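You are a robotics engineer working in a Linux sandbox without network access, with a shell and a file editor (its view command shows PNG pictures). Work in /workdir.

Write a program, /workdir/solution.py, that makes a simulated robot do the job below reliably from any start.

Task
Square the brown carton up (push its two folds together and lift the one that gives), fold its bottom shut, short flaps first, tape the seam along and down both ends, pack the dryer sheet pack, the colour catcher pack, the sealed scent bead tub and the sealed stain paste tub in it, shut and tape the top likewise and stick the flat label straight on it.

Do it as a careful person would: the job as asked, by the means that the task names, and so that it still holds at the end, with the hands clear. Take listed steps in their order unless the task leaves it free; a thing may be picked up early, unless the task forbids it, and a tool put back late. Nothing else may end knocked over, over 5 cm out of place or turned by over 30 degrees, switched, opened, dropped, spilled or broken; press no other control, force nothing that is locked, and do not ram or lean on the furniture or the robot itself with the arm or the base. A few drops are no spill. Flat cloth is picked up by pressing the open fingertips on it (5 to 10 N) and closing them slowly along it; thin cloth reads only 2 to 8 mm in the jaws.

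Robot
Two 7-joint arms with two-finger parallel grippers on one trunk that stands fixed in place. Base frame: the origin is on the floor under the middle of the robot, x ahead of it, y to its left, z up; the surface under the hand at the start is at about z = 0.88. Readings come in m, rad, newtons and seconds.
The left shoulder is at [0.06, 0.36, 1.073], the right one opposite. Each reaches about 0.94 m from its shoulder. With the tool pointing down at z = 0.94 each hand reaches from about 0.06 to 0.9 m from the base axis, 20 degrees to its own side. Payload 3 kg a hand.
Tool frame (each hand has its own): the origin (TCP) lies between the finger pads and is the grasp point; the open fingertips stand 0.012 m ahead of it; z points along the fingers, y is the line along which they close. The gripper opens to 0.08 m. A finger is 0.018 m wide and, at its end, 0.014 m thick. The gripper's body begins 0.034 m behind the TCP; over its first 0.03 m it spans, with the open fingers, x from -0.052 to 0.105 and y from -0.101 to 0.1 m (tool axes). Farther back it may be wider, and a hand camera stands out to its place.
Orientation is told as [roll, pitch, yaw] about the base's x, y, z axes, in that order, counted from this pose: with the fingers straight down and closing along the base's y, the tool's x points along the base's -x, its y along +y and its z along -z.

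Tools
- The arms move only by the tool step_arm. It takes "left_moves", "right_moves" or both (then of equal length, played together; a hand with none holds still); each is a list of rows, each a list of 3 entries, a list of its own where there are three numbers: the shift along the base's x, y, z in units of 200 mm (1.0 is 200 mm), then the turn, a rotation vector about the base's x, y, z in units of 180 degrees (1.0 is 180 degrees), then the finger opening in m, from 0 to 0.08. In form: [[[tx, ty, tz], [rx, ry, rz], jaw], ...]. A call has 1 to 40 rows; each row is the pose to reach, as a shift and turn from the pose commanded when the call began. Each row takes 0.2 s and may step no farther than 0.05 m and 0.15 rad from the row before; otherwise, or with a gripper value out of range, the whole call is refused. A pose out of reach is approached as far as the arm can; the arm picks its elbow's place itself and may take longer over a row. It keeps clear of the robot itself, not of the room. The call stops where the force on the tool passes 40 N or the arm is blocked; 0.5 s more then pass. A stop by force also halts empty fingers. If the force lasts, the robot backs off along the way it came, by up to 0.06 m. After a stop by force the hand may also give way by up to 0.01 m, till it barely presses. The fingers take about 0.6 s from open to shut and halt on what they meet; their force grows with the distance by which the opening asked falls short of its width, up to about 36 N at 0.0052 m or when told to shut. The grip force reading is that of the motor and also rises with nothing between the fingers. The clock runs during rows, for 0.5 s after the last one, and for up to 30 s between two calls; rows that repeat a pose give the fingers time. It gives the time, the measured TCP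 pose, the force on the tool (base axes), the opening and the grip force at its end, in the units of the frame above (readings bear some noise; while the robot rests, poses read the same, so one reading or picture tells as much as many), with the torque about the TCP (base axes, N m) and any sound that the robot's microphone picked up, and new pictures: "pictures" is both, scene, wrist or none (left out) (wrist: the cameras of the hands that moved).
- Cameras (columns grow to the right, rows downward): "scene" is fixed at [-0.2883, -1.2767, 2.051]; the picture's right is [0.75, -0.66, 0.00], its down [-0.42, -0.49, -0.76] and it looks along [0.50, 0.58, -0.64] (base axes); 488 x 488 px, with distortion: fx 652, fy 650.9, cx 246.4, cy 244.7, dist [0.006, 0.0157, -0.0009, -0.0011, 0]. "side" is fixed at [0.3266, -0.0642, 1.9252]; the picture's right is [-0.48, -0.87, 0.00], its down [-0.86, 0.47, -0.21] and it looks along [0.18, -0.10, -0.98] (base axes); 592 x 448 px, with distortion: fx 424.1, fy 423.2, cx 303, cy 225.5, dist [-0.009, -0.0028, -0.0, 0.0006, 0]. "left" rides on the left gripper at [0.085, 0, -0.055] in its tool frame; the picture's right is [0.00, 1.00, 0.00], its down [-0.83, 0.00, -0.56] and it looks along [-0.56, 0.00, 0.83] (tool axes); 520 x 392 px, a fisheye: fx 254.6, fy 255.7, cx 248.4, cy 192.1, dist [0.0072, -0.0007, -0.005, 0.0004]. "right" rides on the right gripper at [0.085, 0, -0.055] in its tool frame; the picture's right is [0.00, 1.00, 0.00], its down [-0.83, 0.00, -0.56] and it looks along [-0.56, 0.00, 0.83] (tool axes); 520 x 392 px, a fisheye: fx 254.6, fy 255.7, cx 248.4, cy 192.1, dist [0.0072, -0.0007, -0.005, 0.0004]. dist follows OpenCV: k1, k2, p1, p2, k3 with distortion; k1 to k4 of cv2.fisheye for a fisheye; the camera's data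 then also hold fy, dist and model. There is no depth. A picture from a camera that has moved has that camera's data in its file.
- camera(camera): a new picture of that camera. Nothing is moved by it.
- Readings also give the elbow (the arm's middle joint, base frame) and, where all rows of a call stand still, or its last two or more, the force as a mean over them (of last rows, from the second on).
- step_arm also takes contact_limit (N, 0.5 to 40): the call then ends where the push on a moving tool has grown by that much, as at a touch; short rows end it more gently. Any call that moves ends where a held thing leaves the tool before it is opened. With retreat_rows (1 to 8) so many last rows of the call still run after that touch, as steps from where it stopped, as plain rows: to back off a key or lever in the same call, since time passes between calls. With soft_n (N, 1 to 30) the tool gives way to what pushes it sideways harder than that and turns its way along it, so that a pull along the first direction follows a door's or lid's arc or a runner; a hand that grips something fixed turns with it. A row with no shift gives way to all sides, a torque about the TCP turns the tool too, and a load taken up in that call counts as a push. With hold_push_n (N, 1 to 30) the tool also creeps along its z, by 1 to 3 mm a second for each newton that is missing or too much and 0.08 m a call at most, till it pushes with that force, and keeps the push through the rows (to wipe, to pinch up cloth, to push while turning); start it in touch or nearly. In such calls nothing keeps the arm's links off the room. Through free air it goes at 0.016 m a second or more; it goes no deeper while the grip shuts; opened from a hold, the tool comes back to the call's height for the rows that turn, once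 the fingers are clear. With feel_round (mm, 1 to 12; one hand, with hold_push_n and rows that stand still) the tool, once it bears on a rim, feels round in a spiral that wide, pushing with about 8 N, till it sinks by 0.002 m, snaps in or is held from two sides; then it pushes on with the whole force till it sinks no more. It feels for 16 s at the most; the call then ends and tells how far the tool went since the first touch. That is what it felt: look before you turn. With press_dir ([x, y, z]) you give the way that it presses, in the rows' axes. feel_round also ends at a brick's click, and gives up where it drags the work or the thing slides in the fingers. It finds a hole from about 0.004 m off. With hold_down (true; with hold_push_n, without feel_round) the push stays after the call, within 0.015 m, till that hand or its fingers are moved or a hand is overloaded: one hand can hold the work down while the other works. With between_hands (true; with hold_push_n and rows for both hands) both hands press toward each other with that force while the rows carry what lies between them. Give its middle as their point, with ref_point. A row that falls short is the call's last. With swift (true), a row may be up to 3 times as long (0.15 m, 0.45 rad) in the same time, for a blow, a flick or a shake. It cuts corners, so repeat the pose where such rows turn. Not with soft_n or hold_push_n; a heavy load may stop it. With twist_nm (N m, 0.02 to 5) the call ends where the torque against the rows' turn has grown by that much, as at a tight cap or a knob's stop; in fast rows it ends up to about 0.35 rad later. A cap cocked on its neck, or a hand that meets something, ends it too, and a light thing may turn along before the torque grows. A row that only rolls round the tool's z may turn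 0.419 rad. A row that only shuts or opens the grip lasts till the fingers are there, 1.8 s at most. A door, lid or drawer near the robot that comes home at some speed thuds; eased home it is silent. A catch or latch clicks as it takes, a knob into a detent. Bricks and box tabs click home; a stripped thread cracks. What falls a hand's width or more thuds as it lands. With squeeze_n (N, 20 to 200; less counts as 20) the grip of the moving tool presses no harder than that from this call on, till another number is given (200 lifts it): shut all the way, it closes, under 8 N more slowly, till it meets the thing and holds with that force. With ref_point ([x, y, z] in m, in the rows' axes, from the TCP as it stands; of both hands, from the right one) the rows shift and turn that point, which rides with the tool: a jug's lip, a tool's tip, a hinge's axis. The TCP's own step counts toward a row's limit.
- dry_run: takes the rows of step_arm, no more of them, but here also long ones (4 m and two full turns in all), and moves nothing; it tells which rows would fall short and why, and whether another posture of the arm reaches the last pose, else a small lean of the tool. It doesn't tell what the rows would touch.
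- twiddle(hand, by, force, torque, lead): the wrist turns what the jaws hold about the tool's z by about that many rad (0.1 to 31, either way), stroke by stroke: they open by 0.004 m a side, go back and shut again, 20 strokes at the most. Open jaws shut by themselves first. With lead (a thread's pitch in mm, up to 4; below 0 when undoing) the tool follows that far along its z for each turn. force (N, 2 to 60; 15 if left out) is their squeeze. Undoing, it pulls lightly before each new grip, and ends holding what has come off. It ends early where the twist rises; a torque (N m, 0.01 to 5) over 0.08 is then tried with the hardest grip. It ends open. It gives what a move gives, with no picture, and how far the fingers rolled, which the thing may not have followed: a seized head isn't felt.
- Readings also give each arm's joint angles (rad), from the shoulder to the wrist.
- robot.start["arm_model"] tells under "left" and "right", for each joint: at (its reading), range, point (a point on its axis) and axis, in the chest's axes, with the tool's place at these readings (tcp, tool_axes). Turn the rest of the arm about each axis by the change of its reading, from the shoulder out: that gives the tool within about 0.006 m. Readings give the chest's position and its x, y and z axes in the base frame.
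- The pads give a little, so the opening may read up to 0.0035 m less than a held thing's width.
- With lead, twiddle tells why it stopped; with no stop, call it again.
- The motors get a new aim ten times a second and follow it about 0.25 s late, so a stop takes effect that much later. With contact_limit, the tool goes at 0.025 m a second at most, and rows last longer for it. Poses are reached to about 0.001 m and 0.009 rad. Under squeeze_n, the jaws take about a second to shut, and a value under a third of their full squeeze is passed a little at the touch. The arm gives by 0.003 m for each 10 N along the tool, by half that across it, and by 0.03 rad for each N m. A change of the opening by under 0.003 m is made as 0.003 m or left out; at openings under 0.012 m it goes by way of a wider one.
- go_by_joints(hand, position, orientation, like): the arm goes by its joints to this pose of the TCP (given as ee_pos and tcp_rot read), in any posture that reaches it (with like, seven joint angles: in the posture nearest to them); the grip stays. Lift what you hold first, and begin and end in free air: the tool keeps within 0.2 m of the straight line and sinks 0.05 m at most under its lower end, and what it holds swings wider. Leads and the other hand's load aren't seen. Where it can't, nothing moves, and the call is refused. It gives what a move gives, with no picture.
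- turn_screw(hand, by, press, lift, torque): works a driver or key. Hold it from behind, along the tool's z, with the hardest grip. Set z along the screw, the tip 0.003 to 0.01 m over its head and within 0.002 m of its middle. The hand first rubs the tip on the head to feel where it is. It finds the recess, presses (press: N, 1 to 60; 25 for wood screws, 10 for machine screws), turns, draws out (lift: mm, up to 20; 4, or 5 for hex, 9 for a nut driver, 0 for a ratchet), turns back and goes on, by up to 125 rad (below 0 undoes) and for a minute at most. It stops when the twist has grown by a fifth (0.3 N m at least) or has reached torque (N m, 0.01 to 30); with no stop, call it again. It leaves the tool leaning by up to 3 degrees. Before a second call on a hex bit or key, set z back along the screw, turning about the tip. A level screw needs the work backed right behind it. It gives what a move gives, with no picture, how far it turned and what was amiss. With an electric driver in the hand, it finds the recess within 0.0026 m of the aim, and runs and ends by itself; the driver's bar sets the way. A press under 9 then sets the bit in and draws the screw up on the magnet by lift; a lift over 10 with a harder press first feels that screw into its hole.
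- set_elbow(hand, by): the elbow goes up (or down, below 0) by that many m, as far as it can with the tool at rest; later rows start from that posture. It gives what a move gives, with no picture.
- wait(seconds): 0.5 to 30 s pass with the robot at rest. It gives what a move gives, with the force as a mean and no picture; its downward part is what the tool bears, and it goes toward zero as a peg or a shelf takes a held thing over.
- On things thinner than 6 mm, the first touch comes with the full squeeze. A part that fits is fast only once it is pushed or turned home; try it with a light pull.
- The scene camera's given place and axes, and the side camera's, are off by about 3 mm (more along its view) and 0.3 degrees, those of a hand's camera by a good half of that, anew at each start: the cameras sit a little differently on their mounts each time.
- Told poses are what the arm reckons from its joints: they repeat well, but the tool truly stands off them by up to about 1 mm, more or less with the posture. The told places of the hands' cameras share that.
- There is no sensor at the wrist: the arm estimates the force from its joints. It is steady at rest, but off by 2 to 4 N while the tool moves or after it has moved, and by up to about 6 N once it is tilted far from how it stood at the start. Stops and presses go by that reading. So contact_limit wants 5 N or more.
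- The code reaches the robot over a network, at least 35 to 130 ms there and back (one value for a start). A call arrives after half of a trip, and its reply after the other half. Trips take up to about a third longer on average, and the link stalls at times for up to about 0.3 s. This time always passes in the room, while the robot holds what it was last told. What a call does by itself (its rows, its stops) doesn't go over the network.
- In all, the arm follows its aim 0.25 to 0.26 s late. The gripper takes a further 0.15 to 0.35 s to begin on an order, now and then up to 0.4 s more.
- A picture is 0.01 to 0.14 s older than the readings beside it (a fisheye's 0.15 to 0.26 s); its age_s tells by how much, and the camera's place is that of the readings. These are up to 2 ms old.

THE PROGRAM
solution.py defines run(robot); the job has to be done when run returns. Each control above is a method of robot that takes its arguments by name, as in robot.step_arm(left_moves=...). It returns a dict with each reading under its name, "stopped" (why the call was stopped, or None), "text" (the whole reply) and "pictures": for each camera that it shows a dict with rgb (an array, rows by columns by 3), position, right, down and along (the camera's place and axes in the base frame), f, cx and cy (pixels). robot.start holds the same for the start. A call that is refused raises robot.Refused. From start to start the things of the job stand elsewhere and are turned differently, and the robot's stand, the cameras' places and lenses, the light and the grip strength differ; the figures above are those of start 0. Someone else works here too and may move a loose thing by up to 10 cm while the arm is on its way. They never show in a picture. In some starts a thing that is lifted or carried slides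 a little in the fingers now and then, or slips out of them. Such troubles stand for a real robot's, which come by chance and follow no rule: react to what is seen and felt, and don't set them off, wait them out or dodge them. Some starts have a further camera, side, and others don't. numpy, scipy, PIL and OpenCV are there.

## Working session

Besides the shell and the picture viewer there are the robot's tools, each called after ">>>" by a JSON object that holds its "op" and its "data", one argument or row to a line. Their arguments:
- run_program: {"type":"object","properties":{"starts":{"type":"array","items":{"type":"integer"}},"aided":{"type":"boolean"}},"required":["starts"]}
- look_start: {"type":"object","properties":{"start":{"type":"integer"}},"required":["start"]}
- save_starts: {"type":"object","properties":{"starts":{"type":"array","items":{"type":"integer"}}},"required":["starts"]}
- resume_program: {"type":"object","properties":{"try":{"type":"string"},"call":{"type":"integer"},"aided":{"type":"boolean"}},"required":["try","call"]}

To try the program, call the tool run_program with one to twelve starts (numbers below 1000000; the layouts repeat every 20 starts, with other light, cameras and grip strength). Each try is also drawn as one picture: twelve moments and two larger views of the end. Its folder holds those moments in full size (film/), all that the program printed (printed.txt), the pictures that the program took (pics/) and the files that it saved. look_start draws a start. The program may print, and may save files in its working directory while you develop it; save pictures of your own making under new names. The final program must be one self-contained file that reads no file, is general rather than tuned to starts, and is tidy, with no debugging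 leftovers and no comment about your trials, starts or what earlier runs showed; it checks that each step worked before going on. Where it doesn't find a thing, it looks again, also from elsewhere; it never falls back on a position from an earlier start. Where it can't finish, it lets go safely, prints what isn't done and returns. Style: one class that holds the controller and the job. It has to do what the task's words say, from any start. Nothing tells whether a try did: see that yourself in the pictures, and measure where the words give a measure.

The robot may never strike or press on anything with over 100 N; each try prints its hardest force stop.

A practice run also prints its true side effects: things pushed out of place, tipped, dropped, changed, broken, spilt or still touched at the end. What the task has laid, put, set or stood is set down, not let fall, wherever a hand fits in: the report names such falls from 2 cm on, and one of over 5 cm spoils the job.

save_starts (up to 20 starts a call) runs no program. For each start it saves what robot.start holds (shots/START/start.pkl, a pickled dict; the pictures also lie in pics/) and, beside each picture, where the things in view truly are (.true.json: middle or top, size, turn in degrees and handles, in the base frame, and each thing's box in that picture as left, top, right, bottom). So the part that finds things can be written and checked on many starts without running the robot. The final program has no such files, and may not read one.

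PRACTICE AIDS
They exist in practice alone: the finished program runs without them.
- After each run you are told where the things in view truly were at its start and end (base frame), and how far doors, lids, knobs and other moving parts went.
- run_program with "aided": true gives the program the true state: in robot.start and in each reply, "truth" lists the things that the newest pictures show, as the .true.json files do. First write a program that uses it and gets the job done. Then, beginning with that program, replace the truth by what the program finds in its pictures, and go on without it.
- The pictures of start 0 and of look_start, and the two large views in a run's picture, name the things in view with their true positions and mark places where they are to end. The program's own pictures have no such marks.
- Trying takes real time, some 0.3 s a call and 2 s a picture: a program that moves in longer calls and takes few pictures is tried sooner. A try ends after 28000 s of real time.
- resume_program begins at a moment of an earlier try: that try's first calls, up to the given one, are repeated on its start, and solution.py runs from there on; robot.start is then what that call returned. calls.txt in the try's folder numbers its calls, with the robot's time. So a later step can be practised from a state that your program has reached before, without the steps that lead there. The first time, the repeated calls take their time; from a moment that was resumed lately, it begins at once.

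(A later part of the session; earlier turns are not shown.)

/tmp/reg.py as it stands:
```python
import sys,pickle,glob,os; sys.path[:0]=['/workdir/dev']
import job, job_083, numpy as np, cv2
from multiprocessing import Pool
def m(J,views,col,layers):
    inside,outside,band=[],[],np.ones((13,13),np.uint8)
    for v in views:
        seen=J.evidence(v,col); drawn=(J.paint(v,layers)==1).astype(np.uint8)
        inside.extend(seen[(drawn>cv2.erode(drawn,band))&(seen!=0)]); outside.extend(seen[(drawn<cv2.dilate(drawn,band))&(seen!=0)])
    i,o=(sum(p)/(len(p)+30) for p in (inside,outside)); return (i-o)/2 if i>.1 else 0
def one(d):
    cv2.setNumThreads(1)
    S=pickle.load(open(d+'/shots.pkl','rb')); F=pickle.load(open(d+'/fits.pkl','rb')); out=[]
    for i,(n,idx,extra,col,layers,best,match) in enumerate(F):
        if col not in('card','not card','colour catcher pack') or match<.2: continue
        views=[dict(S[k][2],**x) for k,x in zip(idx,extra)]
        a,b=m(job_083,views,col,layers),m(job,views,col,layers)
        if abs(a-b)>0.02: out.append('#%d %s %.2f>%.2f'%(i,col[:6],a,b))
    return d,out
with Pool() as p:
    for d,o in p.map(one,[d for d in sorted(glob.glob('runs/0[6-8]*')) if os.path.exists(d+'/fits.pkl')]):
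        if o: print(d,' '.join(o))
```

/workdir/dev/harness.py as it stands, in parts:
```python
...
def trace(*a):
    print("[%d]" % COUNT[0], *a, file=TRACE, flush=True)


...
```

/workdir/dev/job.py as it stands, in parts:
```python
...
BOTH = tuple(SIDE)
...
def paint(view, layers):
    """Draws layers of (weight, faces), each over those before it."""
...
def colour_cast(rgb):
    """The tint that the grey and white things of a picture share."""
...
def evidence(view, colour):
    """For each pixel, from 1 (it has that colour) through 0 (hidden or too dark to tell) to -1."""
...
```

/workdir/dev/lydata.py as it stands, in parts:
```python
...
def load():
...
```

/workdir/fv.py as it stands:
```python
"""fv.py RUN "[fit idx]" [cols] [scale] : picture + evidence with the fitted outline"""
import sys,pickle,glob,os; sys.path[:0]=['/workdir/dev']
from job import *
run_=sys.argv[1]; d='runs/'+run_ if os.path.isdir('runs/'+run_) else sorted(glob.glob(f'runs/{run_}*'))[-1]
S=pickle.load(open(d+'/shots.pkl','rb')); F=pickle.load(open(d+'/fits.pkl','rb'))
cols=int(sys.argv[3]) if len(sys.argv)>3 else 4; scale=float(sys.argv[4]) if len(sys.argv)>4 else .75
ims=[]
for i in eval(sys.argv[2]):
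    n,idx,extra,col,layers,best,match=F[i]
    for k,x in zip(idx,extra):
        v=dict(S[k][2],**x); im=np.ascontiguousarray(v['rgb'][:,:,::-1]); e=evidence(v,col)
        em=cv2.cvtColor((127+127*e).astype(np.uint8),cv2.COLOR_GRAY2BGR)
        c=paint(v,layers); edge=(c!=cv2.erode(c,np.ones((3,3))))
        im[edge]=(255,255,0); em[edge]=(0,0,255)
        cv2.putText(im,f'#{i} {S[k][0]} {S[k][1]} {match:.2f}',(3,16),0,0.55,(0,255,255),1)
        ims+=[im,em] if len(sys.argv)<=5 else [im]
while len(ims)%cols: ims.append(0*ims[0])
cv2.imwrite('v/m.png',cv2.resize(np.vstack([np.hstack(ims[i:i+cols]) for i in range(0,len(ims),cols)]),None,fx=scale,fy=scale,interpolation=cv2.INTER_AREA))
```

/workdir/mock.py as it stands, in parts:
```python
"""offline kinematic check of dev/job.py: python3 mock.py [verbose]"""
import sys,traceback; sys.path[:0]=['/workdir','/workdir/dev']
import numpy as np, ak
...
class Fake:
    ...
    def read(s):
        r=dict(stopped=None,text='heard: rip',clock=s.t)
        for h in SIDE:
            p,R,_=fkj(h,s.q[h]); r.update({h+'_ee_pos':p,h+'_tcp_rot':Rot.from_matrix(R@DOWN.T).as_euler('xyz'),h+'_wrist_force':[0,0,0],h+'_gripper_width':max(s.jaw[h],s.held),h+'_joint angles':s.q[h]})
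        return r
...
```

```bash
cd /workdir && ls shots | tr '\n' ' '
```

```text
0 1 10 11 12 13 14 15 16 17 18 19 2 3 4 5 6 7 8 9 # Notes (dev only)
```

```bash
cd /workdir && sed -i "s/        a,b=m(job_083/        if any(v['rgb'].shape[0]!=392 for v in views): continue\n        a,b=m(job_083/; s/runs\/0\[6-8\]\*/runs\/0[7-8]*/" /tmp/reg.py && time python3 /tmp/reg.py
```

```text
real	0m58.084s
user	1m18.157s
sys	0m20.092s
```

>>> {"op": "save_starts", "data": {
  "starts": [72,500,501,502,503,504,505,506,507,508,509,510,511,512,513,514,515,516,517,518]
}}

```text
shots/72: start.pkl, pics/000_scene.true.json, pics/000_right.true.json, pics/000_left.true.json, pics/000_side.true.json
shots/500: start.pkl, pics/000_scene.true.json, pics/000_right.true.json, pics/000_left.true.json, pics/000_side.true.json
shots/501: start.pkl, pics/000_scene.true.json, pics/000_right.true.json, pics/000_left.true.json, pics/000_side.true.json
shots/502: start.pkl, pics/000_scene.true.json, pics/000_right.true.json, pics/000_left.true.json, pics/000_side.true.json
shots/503: start.pkl, pics/000_scene.true.json, pics/000_right.true.json, pics/000_left.true.json, pics/000_side.true.json
shots/504: start.pkl, pics/000_scene.true.json, pics/000_right.true.json, pics/000_left.true.json, pics/000_side.true.json
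shots/505: start.pkl, pics/000_scene.true.json, pics/000_right.true.json, pics/000_left.true.json, pics/000_side.true.json
shots/506: start.pkl, pics/000_scene.true.json, pics/000_right.true.json, pics/000_left.true.json, pics/000_side.true.json
shots/507: start.pkl, pics/000_scene.true.json, pics/000_right.true.json, pics/000_left.true.json, pics/000_side.true.json
shots/508: start.pkl, pics/000_scene.true.json, pics/000_right.true.json, pics/000_left.true.json, pics/000_side.true.json
shots/509: start.pkl, pics/000_scene.true.json, pics/000_right.true.json, pics/000_left.true.json, pics/000_side.true.json
shots/510: start.pkl, pics/000_scene.true.json, pics/000_right.true.json, pics/000_left.true.json, pics/000_side.true.json
shots/511: start.pkl, pics/000_scene.true.json, pics/000_right.true.json, pics/000_left.true.json, pics/000_side.true.json
shots/512: start.pkl, pics/000_scene.true.json, pics/000_right.true.json, pics/000_left.true.json, pics/000_side.true.json
shots/513: start.pkl, pics/000_scene.true.json, pics/000_right.true.json, pics/000_left.true.json, pics/000_side.true.json
shots/514: start.pkl, pics/000_scene.true.json, pics/000_right.true.json, pics/000_left.true.json, pics/000_side.true.json
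shots/515: start.pkl, pics/000_scene.true.json, pics/000_right.true.json, pics/000_left.true.json, pics/000_side.true.json
shots/516: start.pkl, pics/000_scene.true.json, pics/000_right.true.json, pics/000_left.true.json, pics/000_side.true.json
shots/517: start.pkl, pics/000_scene.true.json, pics/000_right.true.json, pics/000_left.true.json, pics/000_side.true.json
shots/518: start.pkl, pics/000_scene.true.json, pics/000_right.true.json, pics/000_left.true.json, pics/000_side.true.json
```

```bash
cd /workdir && cat > /tmp/mm.py <<'EOF'
import sys,pickle,glob,os; sys.path[:0]=['/workdir/dev']
from job import *
ims=[]
for n in eval(sys.argv[1]):
    st=pickle.load(open(f'shots/{n}/start.pkl','rb'))
    for h in BOTH:
        im=np.ascontiguousarray(st['pictures'][h]['rgb'][:,:,::-1]); c=colour_cast(st['pictures'][h]['rgb'])
        cv2.putText(im,f'{n} {h} {(im.max(2)>250).mean():.2f} {c[0]:.2f} {c[1]:.2f}',(3,380),0,1,(0,0,255),2); ims.append(cv2.resize(im,None,fx=.42,fy=.42,interpolation=cv2.INTER_AREA))
while len(ims)%8: ims.append(0*ims[0])
cv2.imwrite('v/m.png',np.vstack([np.hstack(ims[i:i+8]) for i in range(0,len(ims),8)]))
EOF
python3 /tmp/mm.py "[72,*range(500,519)]"
```

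```text
(no output)
```

View /workdir/v/m.png

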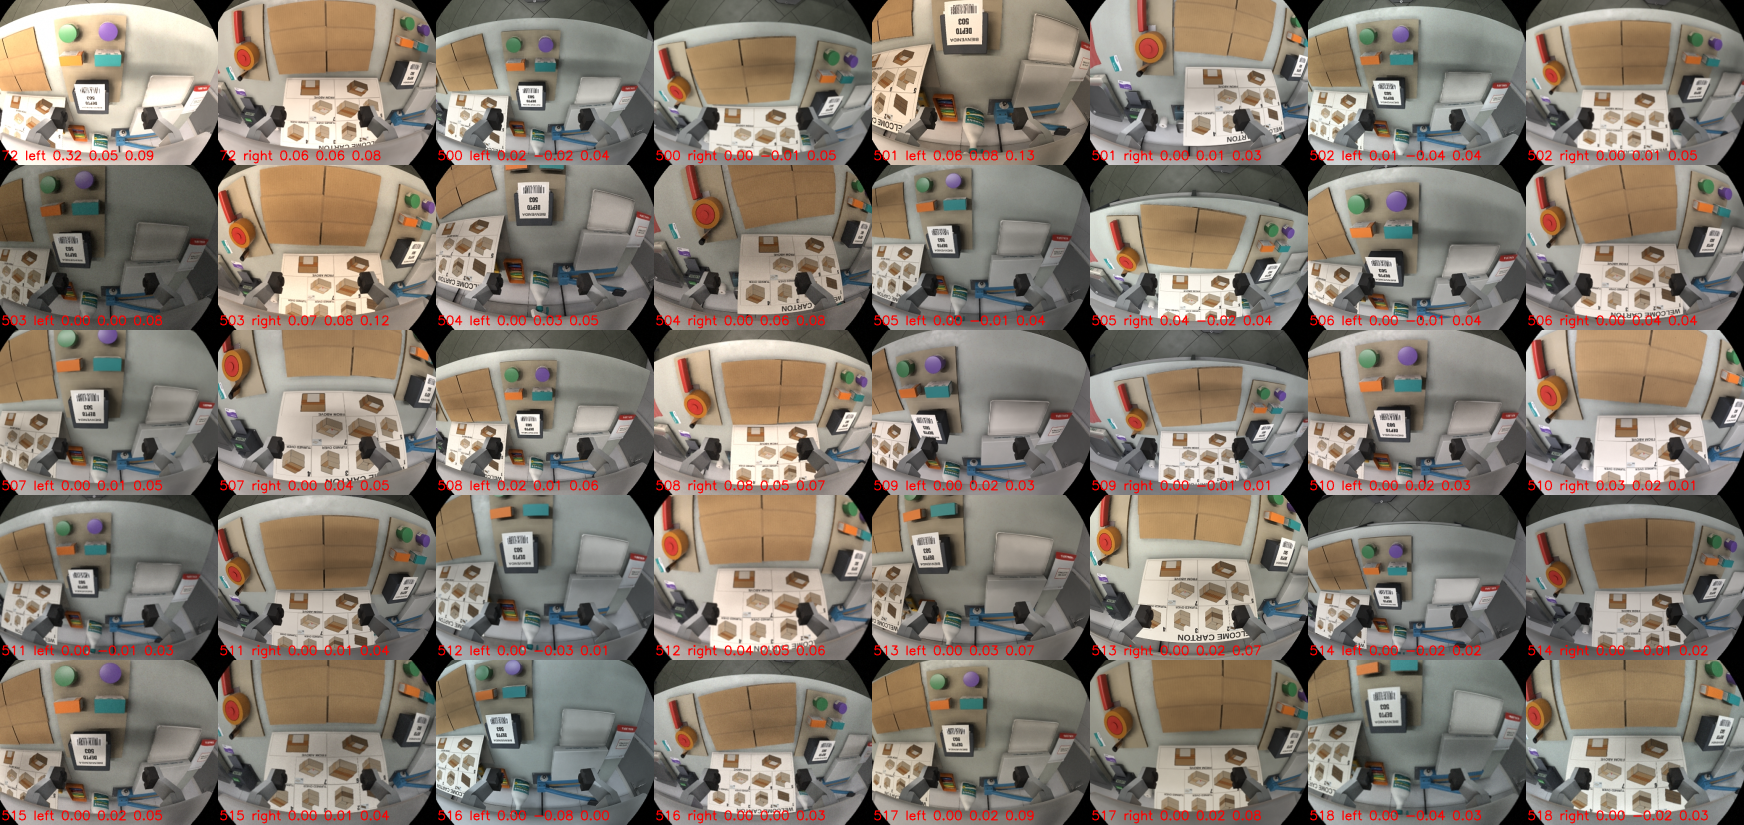

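```bash
cd /workdir && cat > dev/light.py <<'EOF'
import sys,pickle,glob,os,re; sys.path[:0]=['/workdir/dev']
import job, numpy as np, cv2
from multiprocessing import Pool
def m(J,views,col,layers):
    inside,outside,band=[],[],np.ones((13,13),np.uint8)
    for v in views:
        seen=J.evidence(v,col); drawn=(J.paint(v,layers)==1).astype(np.uint8)
        inside.append(seen[(drawn>cv2.erode(drawn,band))&(seen!=0)]); outside.append(seen[(drawn<cv2.dilate(drawn,band))&(seen!=0)])
    i,o=(np.concatenate(p).sum()/(len(np.concatenate(p))+30) for p in (inside,outside)); return (i-o)/2 if i>.1 else 0
def body(rgb): return np.median(rgb[365:385,160:340])
def one(d):
    cv2.setNumThreads(1)
    S=pickle.load(open(d+'/shots.pkl','rb')); F=pickle.load(open(d+'/fits.pkl','rb')); out=[]
    W={int(a):b for a,b in re.findall(r'FIT#(\d+) (?:\w+:\d+/)?(\w*)',open(d+'/trace.txt').read())}
    B={S[k][1]:body(S[k][2]['rgb']) for k in (0,1)}
    for target in TARGETS:
        def g(rgb,h): return np.clip(rgb*(target/B[h] if target else 1)+(np.random.randn(*rgb.shape)*1.0 if target and target<B[h] else 0),0,255).astype(np.uint8)
        cast={S[k][1]:job.colour_cast(g(S[k][2]['rgb'],S[k][1])) for k in (0,1)}
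        for i,(n,idx,extra,col,layers,best,match) in enumerate(F):
            if match<.25 or any(S[k][1] not in B for k in idx): continue
            views=[dict(dict(S[k][2],**x),rgb=g(S[k][2]['rgb'],S[k][1]),cast=cast[S[k][1]]) for k,x in zip(idx,extra)]
            out.append((d[5:],i,W[i],col,target,m(job,views,col,layers)))
    return out,B
TARGETS=(0,*eval(sys.argv[2]))
if __name__=='__main__':
    print([ (n,[body(pickle.load(open(f'shots/{n}/start.pkl','rb'))['pictures'][h]['rgb']).item() for h in job.BOTH]) for n in [72,*range(500,519)]])
    with Pool() as p: R=p.map(one,sorted(glob.glob(f'runs/{sys.argv[1]}*')))
    print([{h:float(v) for h,v in b.items()} for _,b in R])
    R=[x for r,_ in R for x in r]
    for key in sorted({(x[2],x[3]) for x in R}):
        print(*key,' | '.join('%.2f %s#%d'%min((x[5],x[0][-2:],x[1]) for x in R if (x[2],x[3])==key and x[4]==t) for t in TARGETS))
EOF
time python3 dev/light.py 084 "(50,175)"
```

```text
[(72, [188.0, 158.0]), (500, [125.0, 130.5]), (501, [141.0, 137.0]), (502, [140.0, 139.0]), (503, [75.0, 128.0]), (504, [137.0, 118.0]), (505, [102.0, 144.0]), (506, [140.0, 117.0]), (507, [125.0, 136.0]), (508, [132.0, 140.0]), (509, [129.0, 122.0]), (510, [127.0, 151.0]), (511, [93.0, 103.0]), (512, [113.0, 136.0]), (513, [123.5, 119.0]), (514, [101.0, 93.0]), (515, [125.0, 116.0]), (516, [114.0, 126.0]), (517, [122.0, 102.0]), (518, [115.0, 126.0])]
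[{'left': 190.0, 'right': 154.0}, {'left': 199.0, 'right': 184.0}, {'left': 235.0, 'right': 176.0}, {'left': 203.0, 'right': 143.0}, {'left': 255.0, 'right': 254.0}, {'left': 197.0, 'right': 205.0}]
calibrate dark 0.00 62#0 | 0.00 62#0 | 0.00 62#0
check_label not card 0.67 63#115 | 0.67 63#115 | 0.67 63#115
drag_flat card 0.72 62#5 | 0.60 73#5 | 0.72 62#5
fold_flaps card 0.65 62#94 | 0.00 63#9 | 0.65 62#94
pack card 0.66 73#33 | 0.32 63#33 | 0.66 73#33
pack_one bright 0.30 72#57 | 0.30 72#57 | 0.30 72#57
pack_one card 0.62 68#52 | 0.32 63#64 | 0.62 68#52
pack_one colour catcher pack 0.58 63#56 | 0.56 63#56 | 0.58 63#56
pack_one dryer sheet pack 0.51 72#75 | 0.35 72#46 | 0.51 72#75
pack_one scent bead tub 0.57 72#44 | 0.42 72#44 | 0.57 72#44
pick colour catcher pack 0.62 72#118 | 0.38 73#70 | 0.63 72#118
pick dryer sheet pack 0.44 68#78 | 0.00 68#86 | 0.44 68#78
pick red 0.71 71#113 | 0.35 72#139 | 0.71 71#113
pick scent bead tub 0.54 63#61 | 0.15 73#60 | 0.54 63#61
pick stain paste tub 0.54 68#49 | 0.12 72#50 | 0.54 68#49
raise_flaps card 0.68 63#91 | 0.23 73#92 | 0.67 63#91
sight_goods bright 0.30 72#110 | 0.00 62#88 | 0.29 72#110
sight_goods colour catcher pack 0.34 72#81 | 0.25 72#81 | 0.33 72#81
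sight_goods dryer sheet pack 0.63 62#80 | 0.19 73#80 | 0.65 62#80
sight_goods patchy scent bead tub 0.29 68#93 | 0.19 73#63 | 0.30 68#93
sight_goods patchy stain paste tub 0.31 62#84 | 0.10 72#52 | 0.31 71#89
sight_goods scent bead tub 0.51 62#62 | 0.29 73#62 | 0.50 63#62
sight_goods stain paste tub 0.48 62#50 | 0.12 72#51 | 0.49 62#50
slide card 0.64 62#95 | 0.30 72#12 | 0.65 62#95
spread_flaps card 0.66 73#32 | 0.19 63#31 | 0.65 73#32
square_up card 0.63 63#6 | 0.36 63#6 | 0.63 63#6
stand_up card 0.63 63#7 | 0.00 63#8 | 0.63 63#7
stick_label card 0.71 62#113 | 0.49 63#113 | 0.71 62#113
survey card 0.71 73#2 | 0.56 73#2 | 0.71 73#2
survey not dark 0.52 73#3 | 0.53 73#3 | 0.52 73#3
take_gun red 0.79 68#105 | 0.60 72#145 | 0.79 68#105
take_label not dark 0.45 72#153 | 0.45 72#153 | 0.45 72#153
tape_end card 0.66 72#13 | 0.30 72#13 | 0.65 72#13
turn_upright card 0.65 63#29 | 0.20 63#30 | 0.65 63#29
real	1m10.629s
user	1m45.192s
sys	0m18.028s
```

```bash
cd /workdir && python3 - <<'EOF'
s=open('dev/light.py').read()
s=s.replace("def body(rgb): return np.median(rgb[365:385,160:340])","""def body(rgb):
    e=job.evidence(dict(rgb=rgb,cast=job.colour_cast(rgb),clear=1),'card')
    return np.median(rgb[e>.8][:,2])""")
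s=s.replace("if match<.25 or","if match<.25 or col=='dark' or")
s=s.replace("print(*key,","print(key[0],key[1][:12],")
open('dev/light.py','w').write(s)
EOF
time python3 dev/light.py 084 "(40,150)"
```

```text
[(72, [132.0, 90.0]), (500, [90.0, 86.0]), (501, [86.0, 101.0]), (502, [85.0, 80.0]), (503, [46.0, 83.0]), (504, [85.0, 69.0]), (505, [77.0, 92.0]), (506, [93.0, 87.0]), (507, [84.0, 91.0]), (508, [86.0, 87.0]), (509, [79.0, 87.0]), (510, [89.0, 108.0]), (511, [67.0, 68.0]), (512, [85.0, 98.0]), (513, [79.0, 97.0]), (514, [76.0, 64.0]), (515, [82.0, 78.0]), (516, [82.0, 79.0]), (517, [76.0, 68.0]), (518, [81.0, 89.0])]
[{'left': 66.0, 'right': 59.0}, {'left': 72.0, 'right': 77.0}, {'left': 88.0, 'right': 79.0}, {'left': 64.0, 'right': 64.0}, {'left': 109.0, 'right': 78.0}, {'left': 63.0, 'right': 65.0}]
check_label not card 0.67 63#115 | 0.66 63#115 | 0.29 71#124
drag_flat card 0.72 62#5 | 0.72 62#5 | 0.00 62#4
fold_flaps card 0.65 62#94 | 0.57 63#9 | 0.59 68#10
pack card 0.66 73#33 | 0.57 63#33 | 0.55 71#38
pack_one bright 0.30 72#57 | 0.30 72#57 | 0.00 72#41
pack_one card 0.62 68#52 | 0.57 63#52 | 0.00 72#92
pack_one colour catch 0.58 63#56 | 0.58 63#56 | 0.57 63#56
pack_one dryer sheet  0.51 72#75 | 0.51 72#86 | 0.47 72#75
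pack_one scent bead t 0.57 72#44 | 0.57 68#43 | 0.57 71#48
pick colour catch 0.62 72#118 | 0.62 72#118 | 0.63 72#118
pick dryer sheet  0.44 68#78 | 0.46 68#78 | 0.43 68#78
pick red 0.71 71#113 | 0.67 71#113 | 0.59 72#138
pick scent bead t 0.54 63#61 | 0.53 68#61 | 0.54 63#61
pick stain paste  0.54 68#49 | 0.50 68#49 | 0.55 68#49
raise_flaps card 0.68 63#91 | 0.58 63#91 | 0.62 68#98
sight_goods bright 0.30 72#110 | 0.28 72#110 | 0.00 72#68
sight_goods colour catch 0.34 72#81 | 0.31 72#81 | 0.33 72#81
sight_goods dryer sheet  0.63 62#80 | 0.54 62#80 | 0.73 62#80
sight_goods patchy scent 0.29 68#93 | 0.29 72#125 | 0.29 63#86
sight_goods patchy stain 0.31 62#84 | 0.28 63#84 | 0.32 72#123
sight_goods scent bead t 0.51 62#62 | 0.45 63#62 | 0.46 63#62
sight_goods stain paste  0.48 62#50 | 0.44 62#50 | 0.00 62#34
slide card 0.64 62#95 | 0.60 72#12 | 0.59 71#12
spread_flaps card 0.66 73#32 | 0.54 63#31 | 0.55 71#37
square_up card 0.63 63#6 | 0.58 63#6 | 0.52 73#6
stand_up card 0.63 63#7 | 0.57 63#8 | 0.52 73#7
stick_label card 0.71 62#113 | 0.68 63#113 | 0.70 73#113
survey card 0.71 73#2 | 0.69 73#2 | 0.72 73#2
survey not dark 0.52 73#3 | 0.52 73#3 | 0.41 73#3
take_gun red 0.79 68#105 | 0.79 68#105 | 0.57 68#105
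take_label not dark 0.45 72#153 | 0.45 72#153 | 0.27 62#114
tape_end card 0.66 72#13 | 0.60 63#18 | 0.00 62#101
turn_upright card 0.65 63#29 | 0.54 63#30 | 0.66 73#29
real	1m5.037s
user	1m37.330s
sys	0m17.480s
```

```bash
cd /workdir && sed -i 's/^    print(\[ (n,/    0 and print([ (n,/' dev/light.py && time python3 dev/light.py 084 "(33,109,122)" | grep -v -e patchy -e bright
```

```text
[{'left': 66.0, 'right': 59.0}, {'left': 72.0, 'right': 77.0}, {'left': 88.0, 'right': 79.0}, {'left': 64.0, 'right': 64.0}, {'left': 109.0, 'right': 78.0}, {'left': 63.0, 'right': 65.0}]
check_label not card 0.67 63#115 | 0.66 63#115 | 0.67 63#115 | 0.67 63#115
drag_flat card 0.72 62#5 | 0.71 62#5 | 0.73 62#5 | 0.66 62#5
fold_flaps card 0.65 62#94 | 0.49 63#9 | 0.65 62#94 | 0.65 62#94
pack card 0.66 73#33 | 0.50 63#33 | 0.67 73#33 | 0.67 73#33
pack_one card 0.62 68#52 | 0.50 63#52 | 0.63 68#52 | 0.00 72#92
pack_one colour catch 0.58 63#56 | 0.58 63#56 | 0.58 63#56 | 0.57 63#56
pack_one dryer sheet  0.51 72#75 | 0.51 72#86 | 0.50 72#75 | 0.50 72#75
pack_one scent bead t 0.57 72#44 | 0.57 73#43 | 0.57 72#44 | 0.57 72#44
pick colour catch 0.62 72#118 | 0.59 63#71 | 0.63 72#118 | 0.63 72#118
pick dryer sheet  0.44 68#78 | 0.48 68#78 | 0.44 68#78 | 0.43 68#78
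pick red 0.71 71#113 | 0.64 71#113 | 0.71 72#147 | 0.68 72#147
pick scent bead t 0.54 63#61 | 0.51 68#61 | 0.54 63#61 | 0.54 63#61
pick stain paste  0.54 68#49 | 0.44 68#49 | 0.54 68#49 | 0.55 68#49
raise_flaps card 0.68 63#91 | 0.51 63#92 | 0.70 63#91 | 0.70 72#130
sight_goods colour catch 0.34 72#81 | 0.30 72#81 | 0.34 72#81 | 0.34 72#81
sight_goods dryer sheet  0.63 62#80 | 0.49 62#80 | 0.71 62#80 | 0.72 62#80
sight_goods scent bead t 0.51 62#62 | 0.43 63#62 | 0.58 63#85 | 0.54 63#62
sight_goods stain paste  0.48 62#50 | 0.42 62#50 | 0.55 62#50 | 0.52 62#50
slide card 0.64 62#95 | 0.55 63#12 | 0.65 62#95 | 0.65 62#95
spread_flaps card 0.66 73#32 | 0.46 63#31 | 0.67 73#32 | 0.67 73#32
square_up card 0.63 63#6 | 0.52 63#6 | 0.65 63#6 | 0.65 73#6
stand_up card 0.63 63#7 | 0.49 63#8 | 0.65 63#7 | 0.65 73#7
stick_label card 0.71 62#113 | 0.64 63#113 | 0.71 72#152 | 0.72 72#152
survey card 0.71 73#2 | 0.68 73#2 | 0.72 73#2 | 0.72 73#2
survey not dark 0.52 73#3 | 0.52 73#3 | 0.48 73#3 | 0.46 73#3
take_gun red 0.79 68#105 | 0.79 68#105 | 0.72 68#105 | 0.69 68#105
take_label not dark 0.45 72#153 | 0.45 72#153 | 0.39 62#114 | 0.36 62#114
tape_end card 0.66 72#13 | 0.54 63#18 | 0.67 72#13 | 0.65 62#109
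turn_upright card 0.65 63#29 | 0.45 63#30 | 0.66 63#29 | 0.67 63#29
real	1m17.322s
user	2m0.322s
sys	0m23.140s
```

```bash
cd /workdir && python3 fv.py 084_start72 "[3,153,92]" 4 0.8; grep -h "not dark" runs/07[1-3]*/trace.txt runs/084*/trace.txt | sed 's/.*FIT//; s/\[.*\]//' | awk '{print $2,$6}' | tr '\n' ';'
```

```text
survey:450 0.53;stick_label:909/take_label:892 0.57;survey:450 0.53;stick_label:909/take_label:892 0.57;survey:450 0.50;stick_label:909/take_label:892 0.54;survey:450 0.53;stick_label:909/take_label:892 0.57;survey:450 0.50;stick_label:909/take_label:892 0.55;survey:450 0.52;stick_label:909/take_label:892 0.57;survey:450 0.53;survey:450 0.52;stick_label:909/take_label:892 0.56;survey:494 0.52;stick_label:974/take_label:957 0.56;survey:494 0.53;stick_label:974/take_label:957 0.57;survey:494 0.55;stick_label:974/take_label:957 0.55;survey:494 0.54;stick_label:974/take_label:957 0.56;survey:494 0.53;stick_label:974/take_label:957 0.45;survey:494 0.52;stick_label:974/take_label:957 0.56;
```

View /workdir/v/m.png

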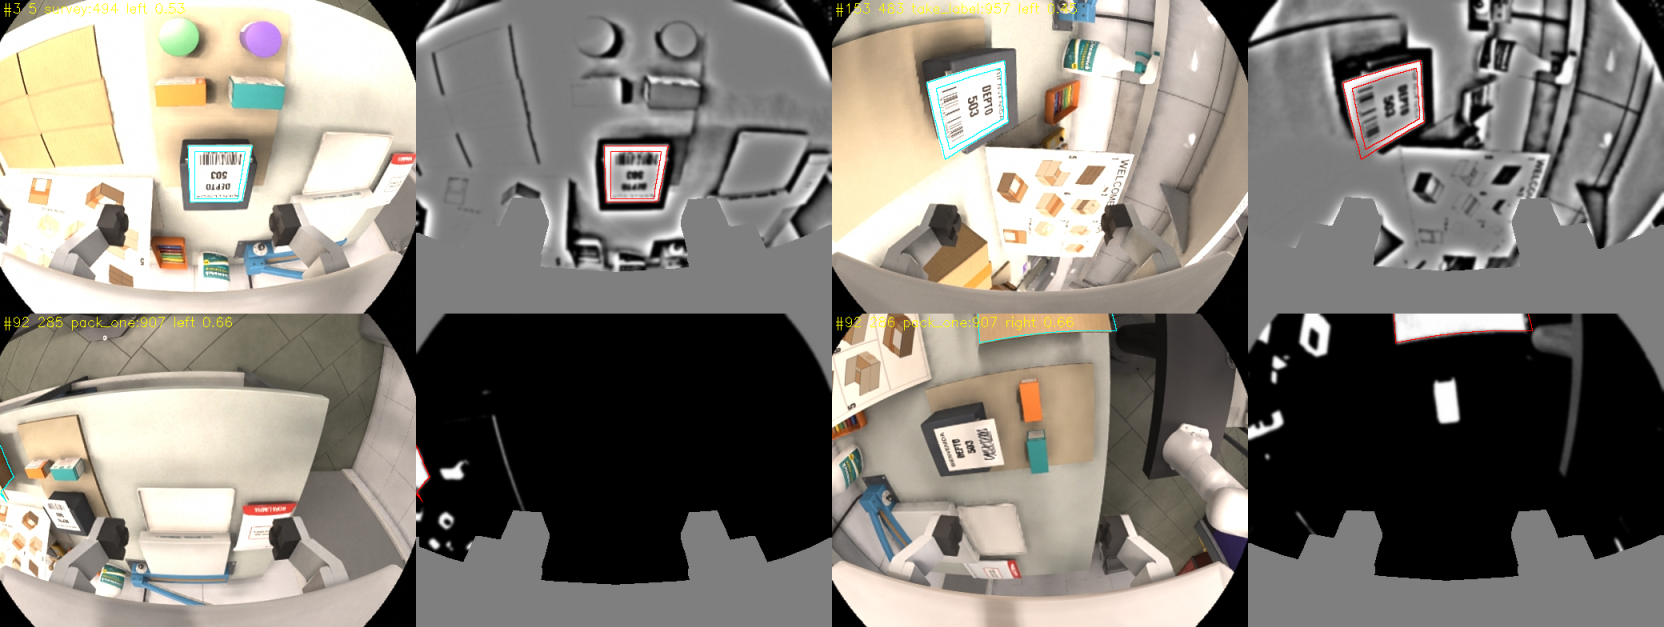

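```bash
cd /workdir && cat > dev/pr.py <<'EOF'
import sys,re,glob,pickle,numpy as np
for d in sorted(sum((glob.glob(f'runs/{a}*') for a in sys.argv[1:]),[])):
    L=pickle.load(open(d+'/log.pkl','rb')); T=[l for l in open(d+'/trace.txt') if ' t=' in l]
    N=[int(l[1:l.index(']')]) for l in T]; out=[]
    for i,l in enumerate(T):
        if 'press_roller' in l and 'press_roller' not in T[i-1]:
            j=i
            while 'press_roller' in T[j]: j+=1
            b=i-1
            while ' l F' not in T[b]: b-=1
            f=lambda k:L[N[k]-1][2]['right_wrist_force'][2]
            out.append('b%.1f c%.1f %s > %s'%(f(b+1),f(i-1)-f(b+1),[round(f(k)-f(b+1)) for k in range(i,j)],round(f(j)-f(b+1))))
    print(d[5:],' | '.join(out))
EOF
python3 dev/pr.py 073 084
```

```text
073_start24 b-3.8 c0.6 [4, 8, 11] > 12 | b-3.4 c0.0 [4, 7, 8, 11] > 11 | b-3.7 c-0.8 [6, 7, 10] > 10 | b-4.7 c-0.1 [8, 9] > 12
073_start26 b-4.6 c1.6 [6, 9, 10, 13] > 13 | b-2.9 c-1.0 [2, 4, 7, 10] > 8 | b-4.3 c1.4 [1, 3, 6, 10, 10, 12] > 13 | b-3.7 c-0.5 [4, 8, 9] > 10
073_start27 b-5.8 c-3.2 [3, 6] > 7 | b-7.6 c-0.2 [3, 6, 9, 12] > 10 | b-6.3 c-2.2 [3, 6, 8] > 9 | b-6.6 c-1.2 [4, 8] > 10
073_start29 b-5.1 c-2.1 [2, 5, 8] > 6 | b-7.6 c0.3 [3, 6, 7, 10] > 10 | b-7.4 c1.1 [3, 7, 9, 10, 12] > 14 | b-7.4 c3.6 [9, 11, 12, 14] > 14
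073_start30 b0.4 c-2.9 [3, 9] > 7 | b-1.5 c0.9 [6, 9, 11] > 12
073_start34 b-7.0 c1.1 [8, 9, 11] > 12 | b-5.7 c-0.3 [5, 8, 10] > 8 | b-5.9 c-0.2 [6, 10] > 8 | b-5.6 c-0.6 [8, 11] > 10
084_start62 b-5.2 c1.7 [8, 10, 12] > 13 | b-4.1 c0.0 [6, 8, 10] > 11 | b-4.4 c0.1 [8, 9] > 8 | b-4.4 c1.9 [8, 10, 11] > 10
084_start63 b-7.9 c0.5 [3, 4, 8, 11] > 9 | b-9.1 c1.0 [9, 10, 12] > 15 | b-7.9 c1.1 [6, 9, 11] > 10 | b-8.4 c-0.9 [5, 9] > 9
084_start68 b-4.5 c-0.4 [4, 7, 10] > 10 | b-5.9 c2.8 [8, 11, 12] > 8 | b-6.0 c0.6 [8, 10] > 11 | b-5.8 c1.7 [9, 10, 12] > 10
084_start71 b-3.6 c8.0 [15, 15, 16, 16, 15, 16, 16, 16, 15, 15, 16] > 16 | b-4.1 c1.0 [8, 10, 12] > 10 | b-2.8 c-1.6 [7, 8] > 9 | b-3.1 c-0.4 [8, 10] > 12 | b-4.0 c0.5 [7, 10] > 9
084_start72 b-3.1 c1.7 [9, 11] > 11 | b-2.6 c-0.8 [4, 7, 9] > 11 | b-2.4 c0.0 [8, 10] > 10 | b-3.0 c-0.1 [5, 9] > 10
084_start73 b-6.2 c-1.7 [5, 9] > 9 | b-7.2 c0.5 [4, 7, 10, 12] > 12 | b-7.0 c-0.1 [7, 10] > 8 | b-6.6 c0.0 [4, 7, 10] > 10
```

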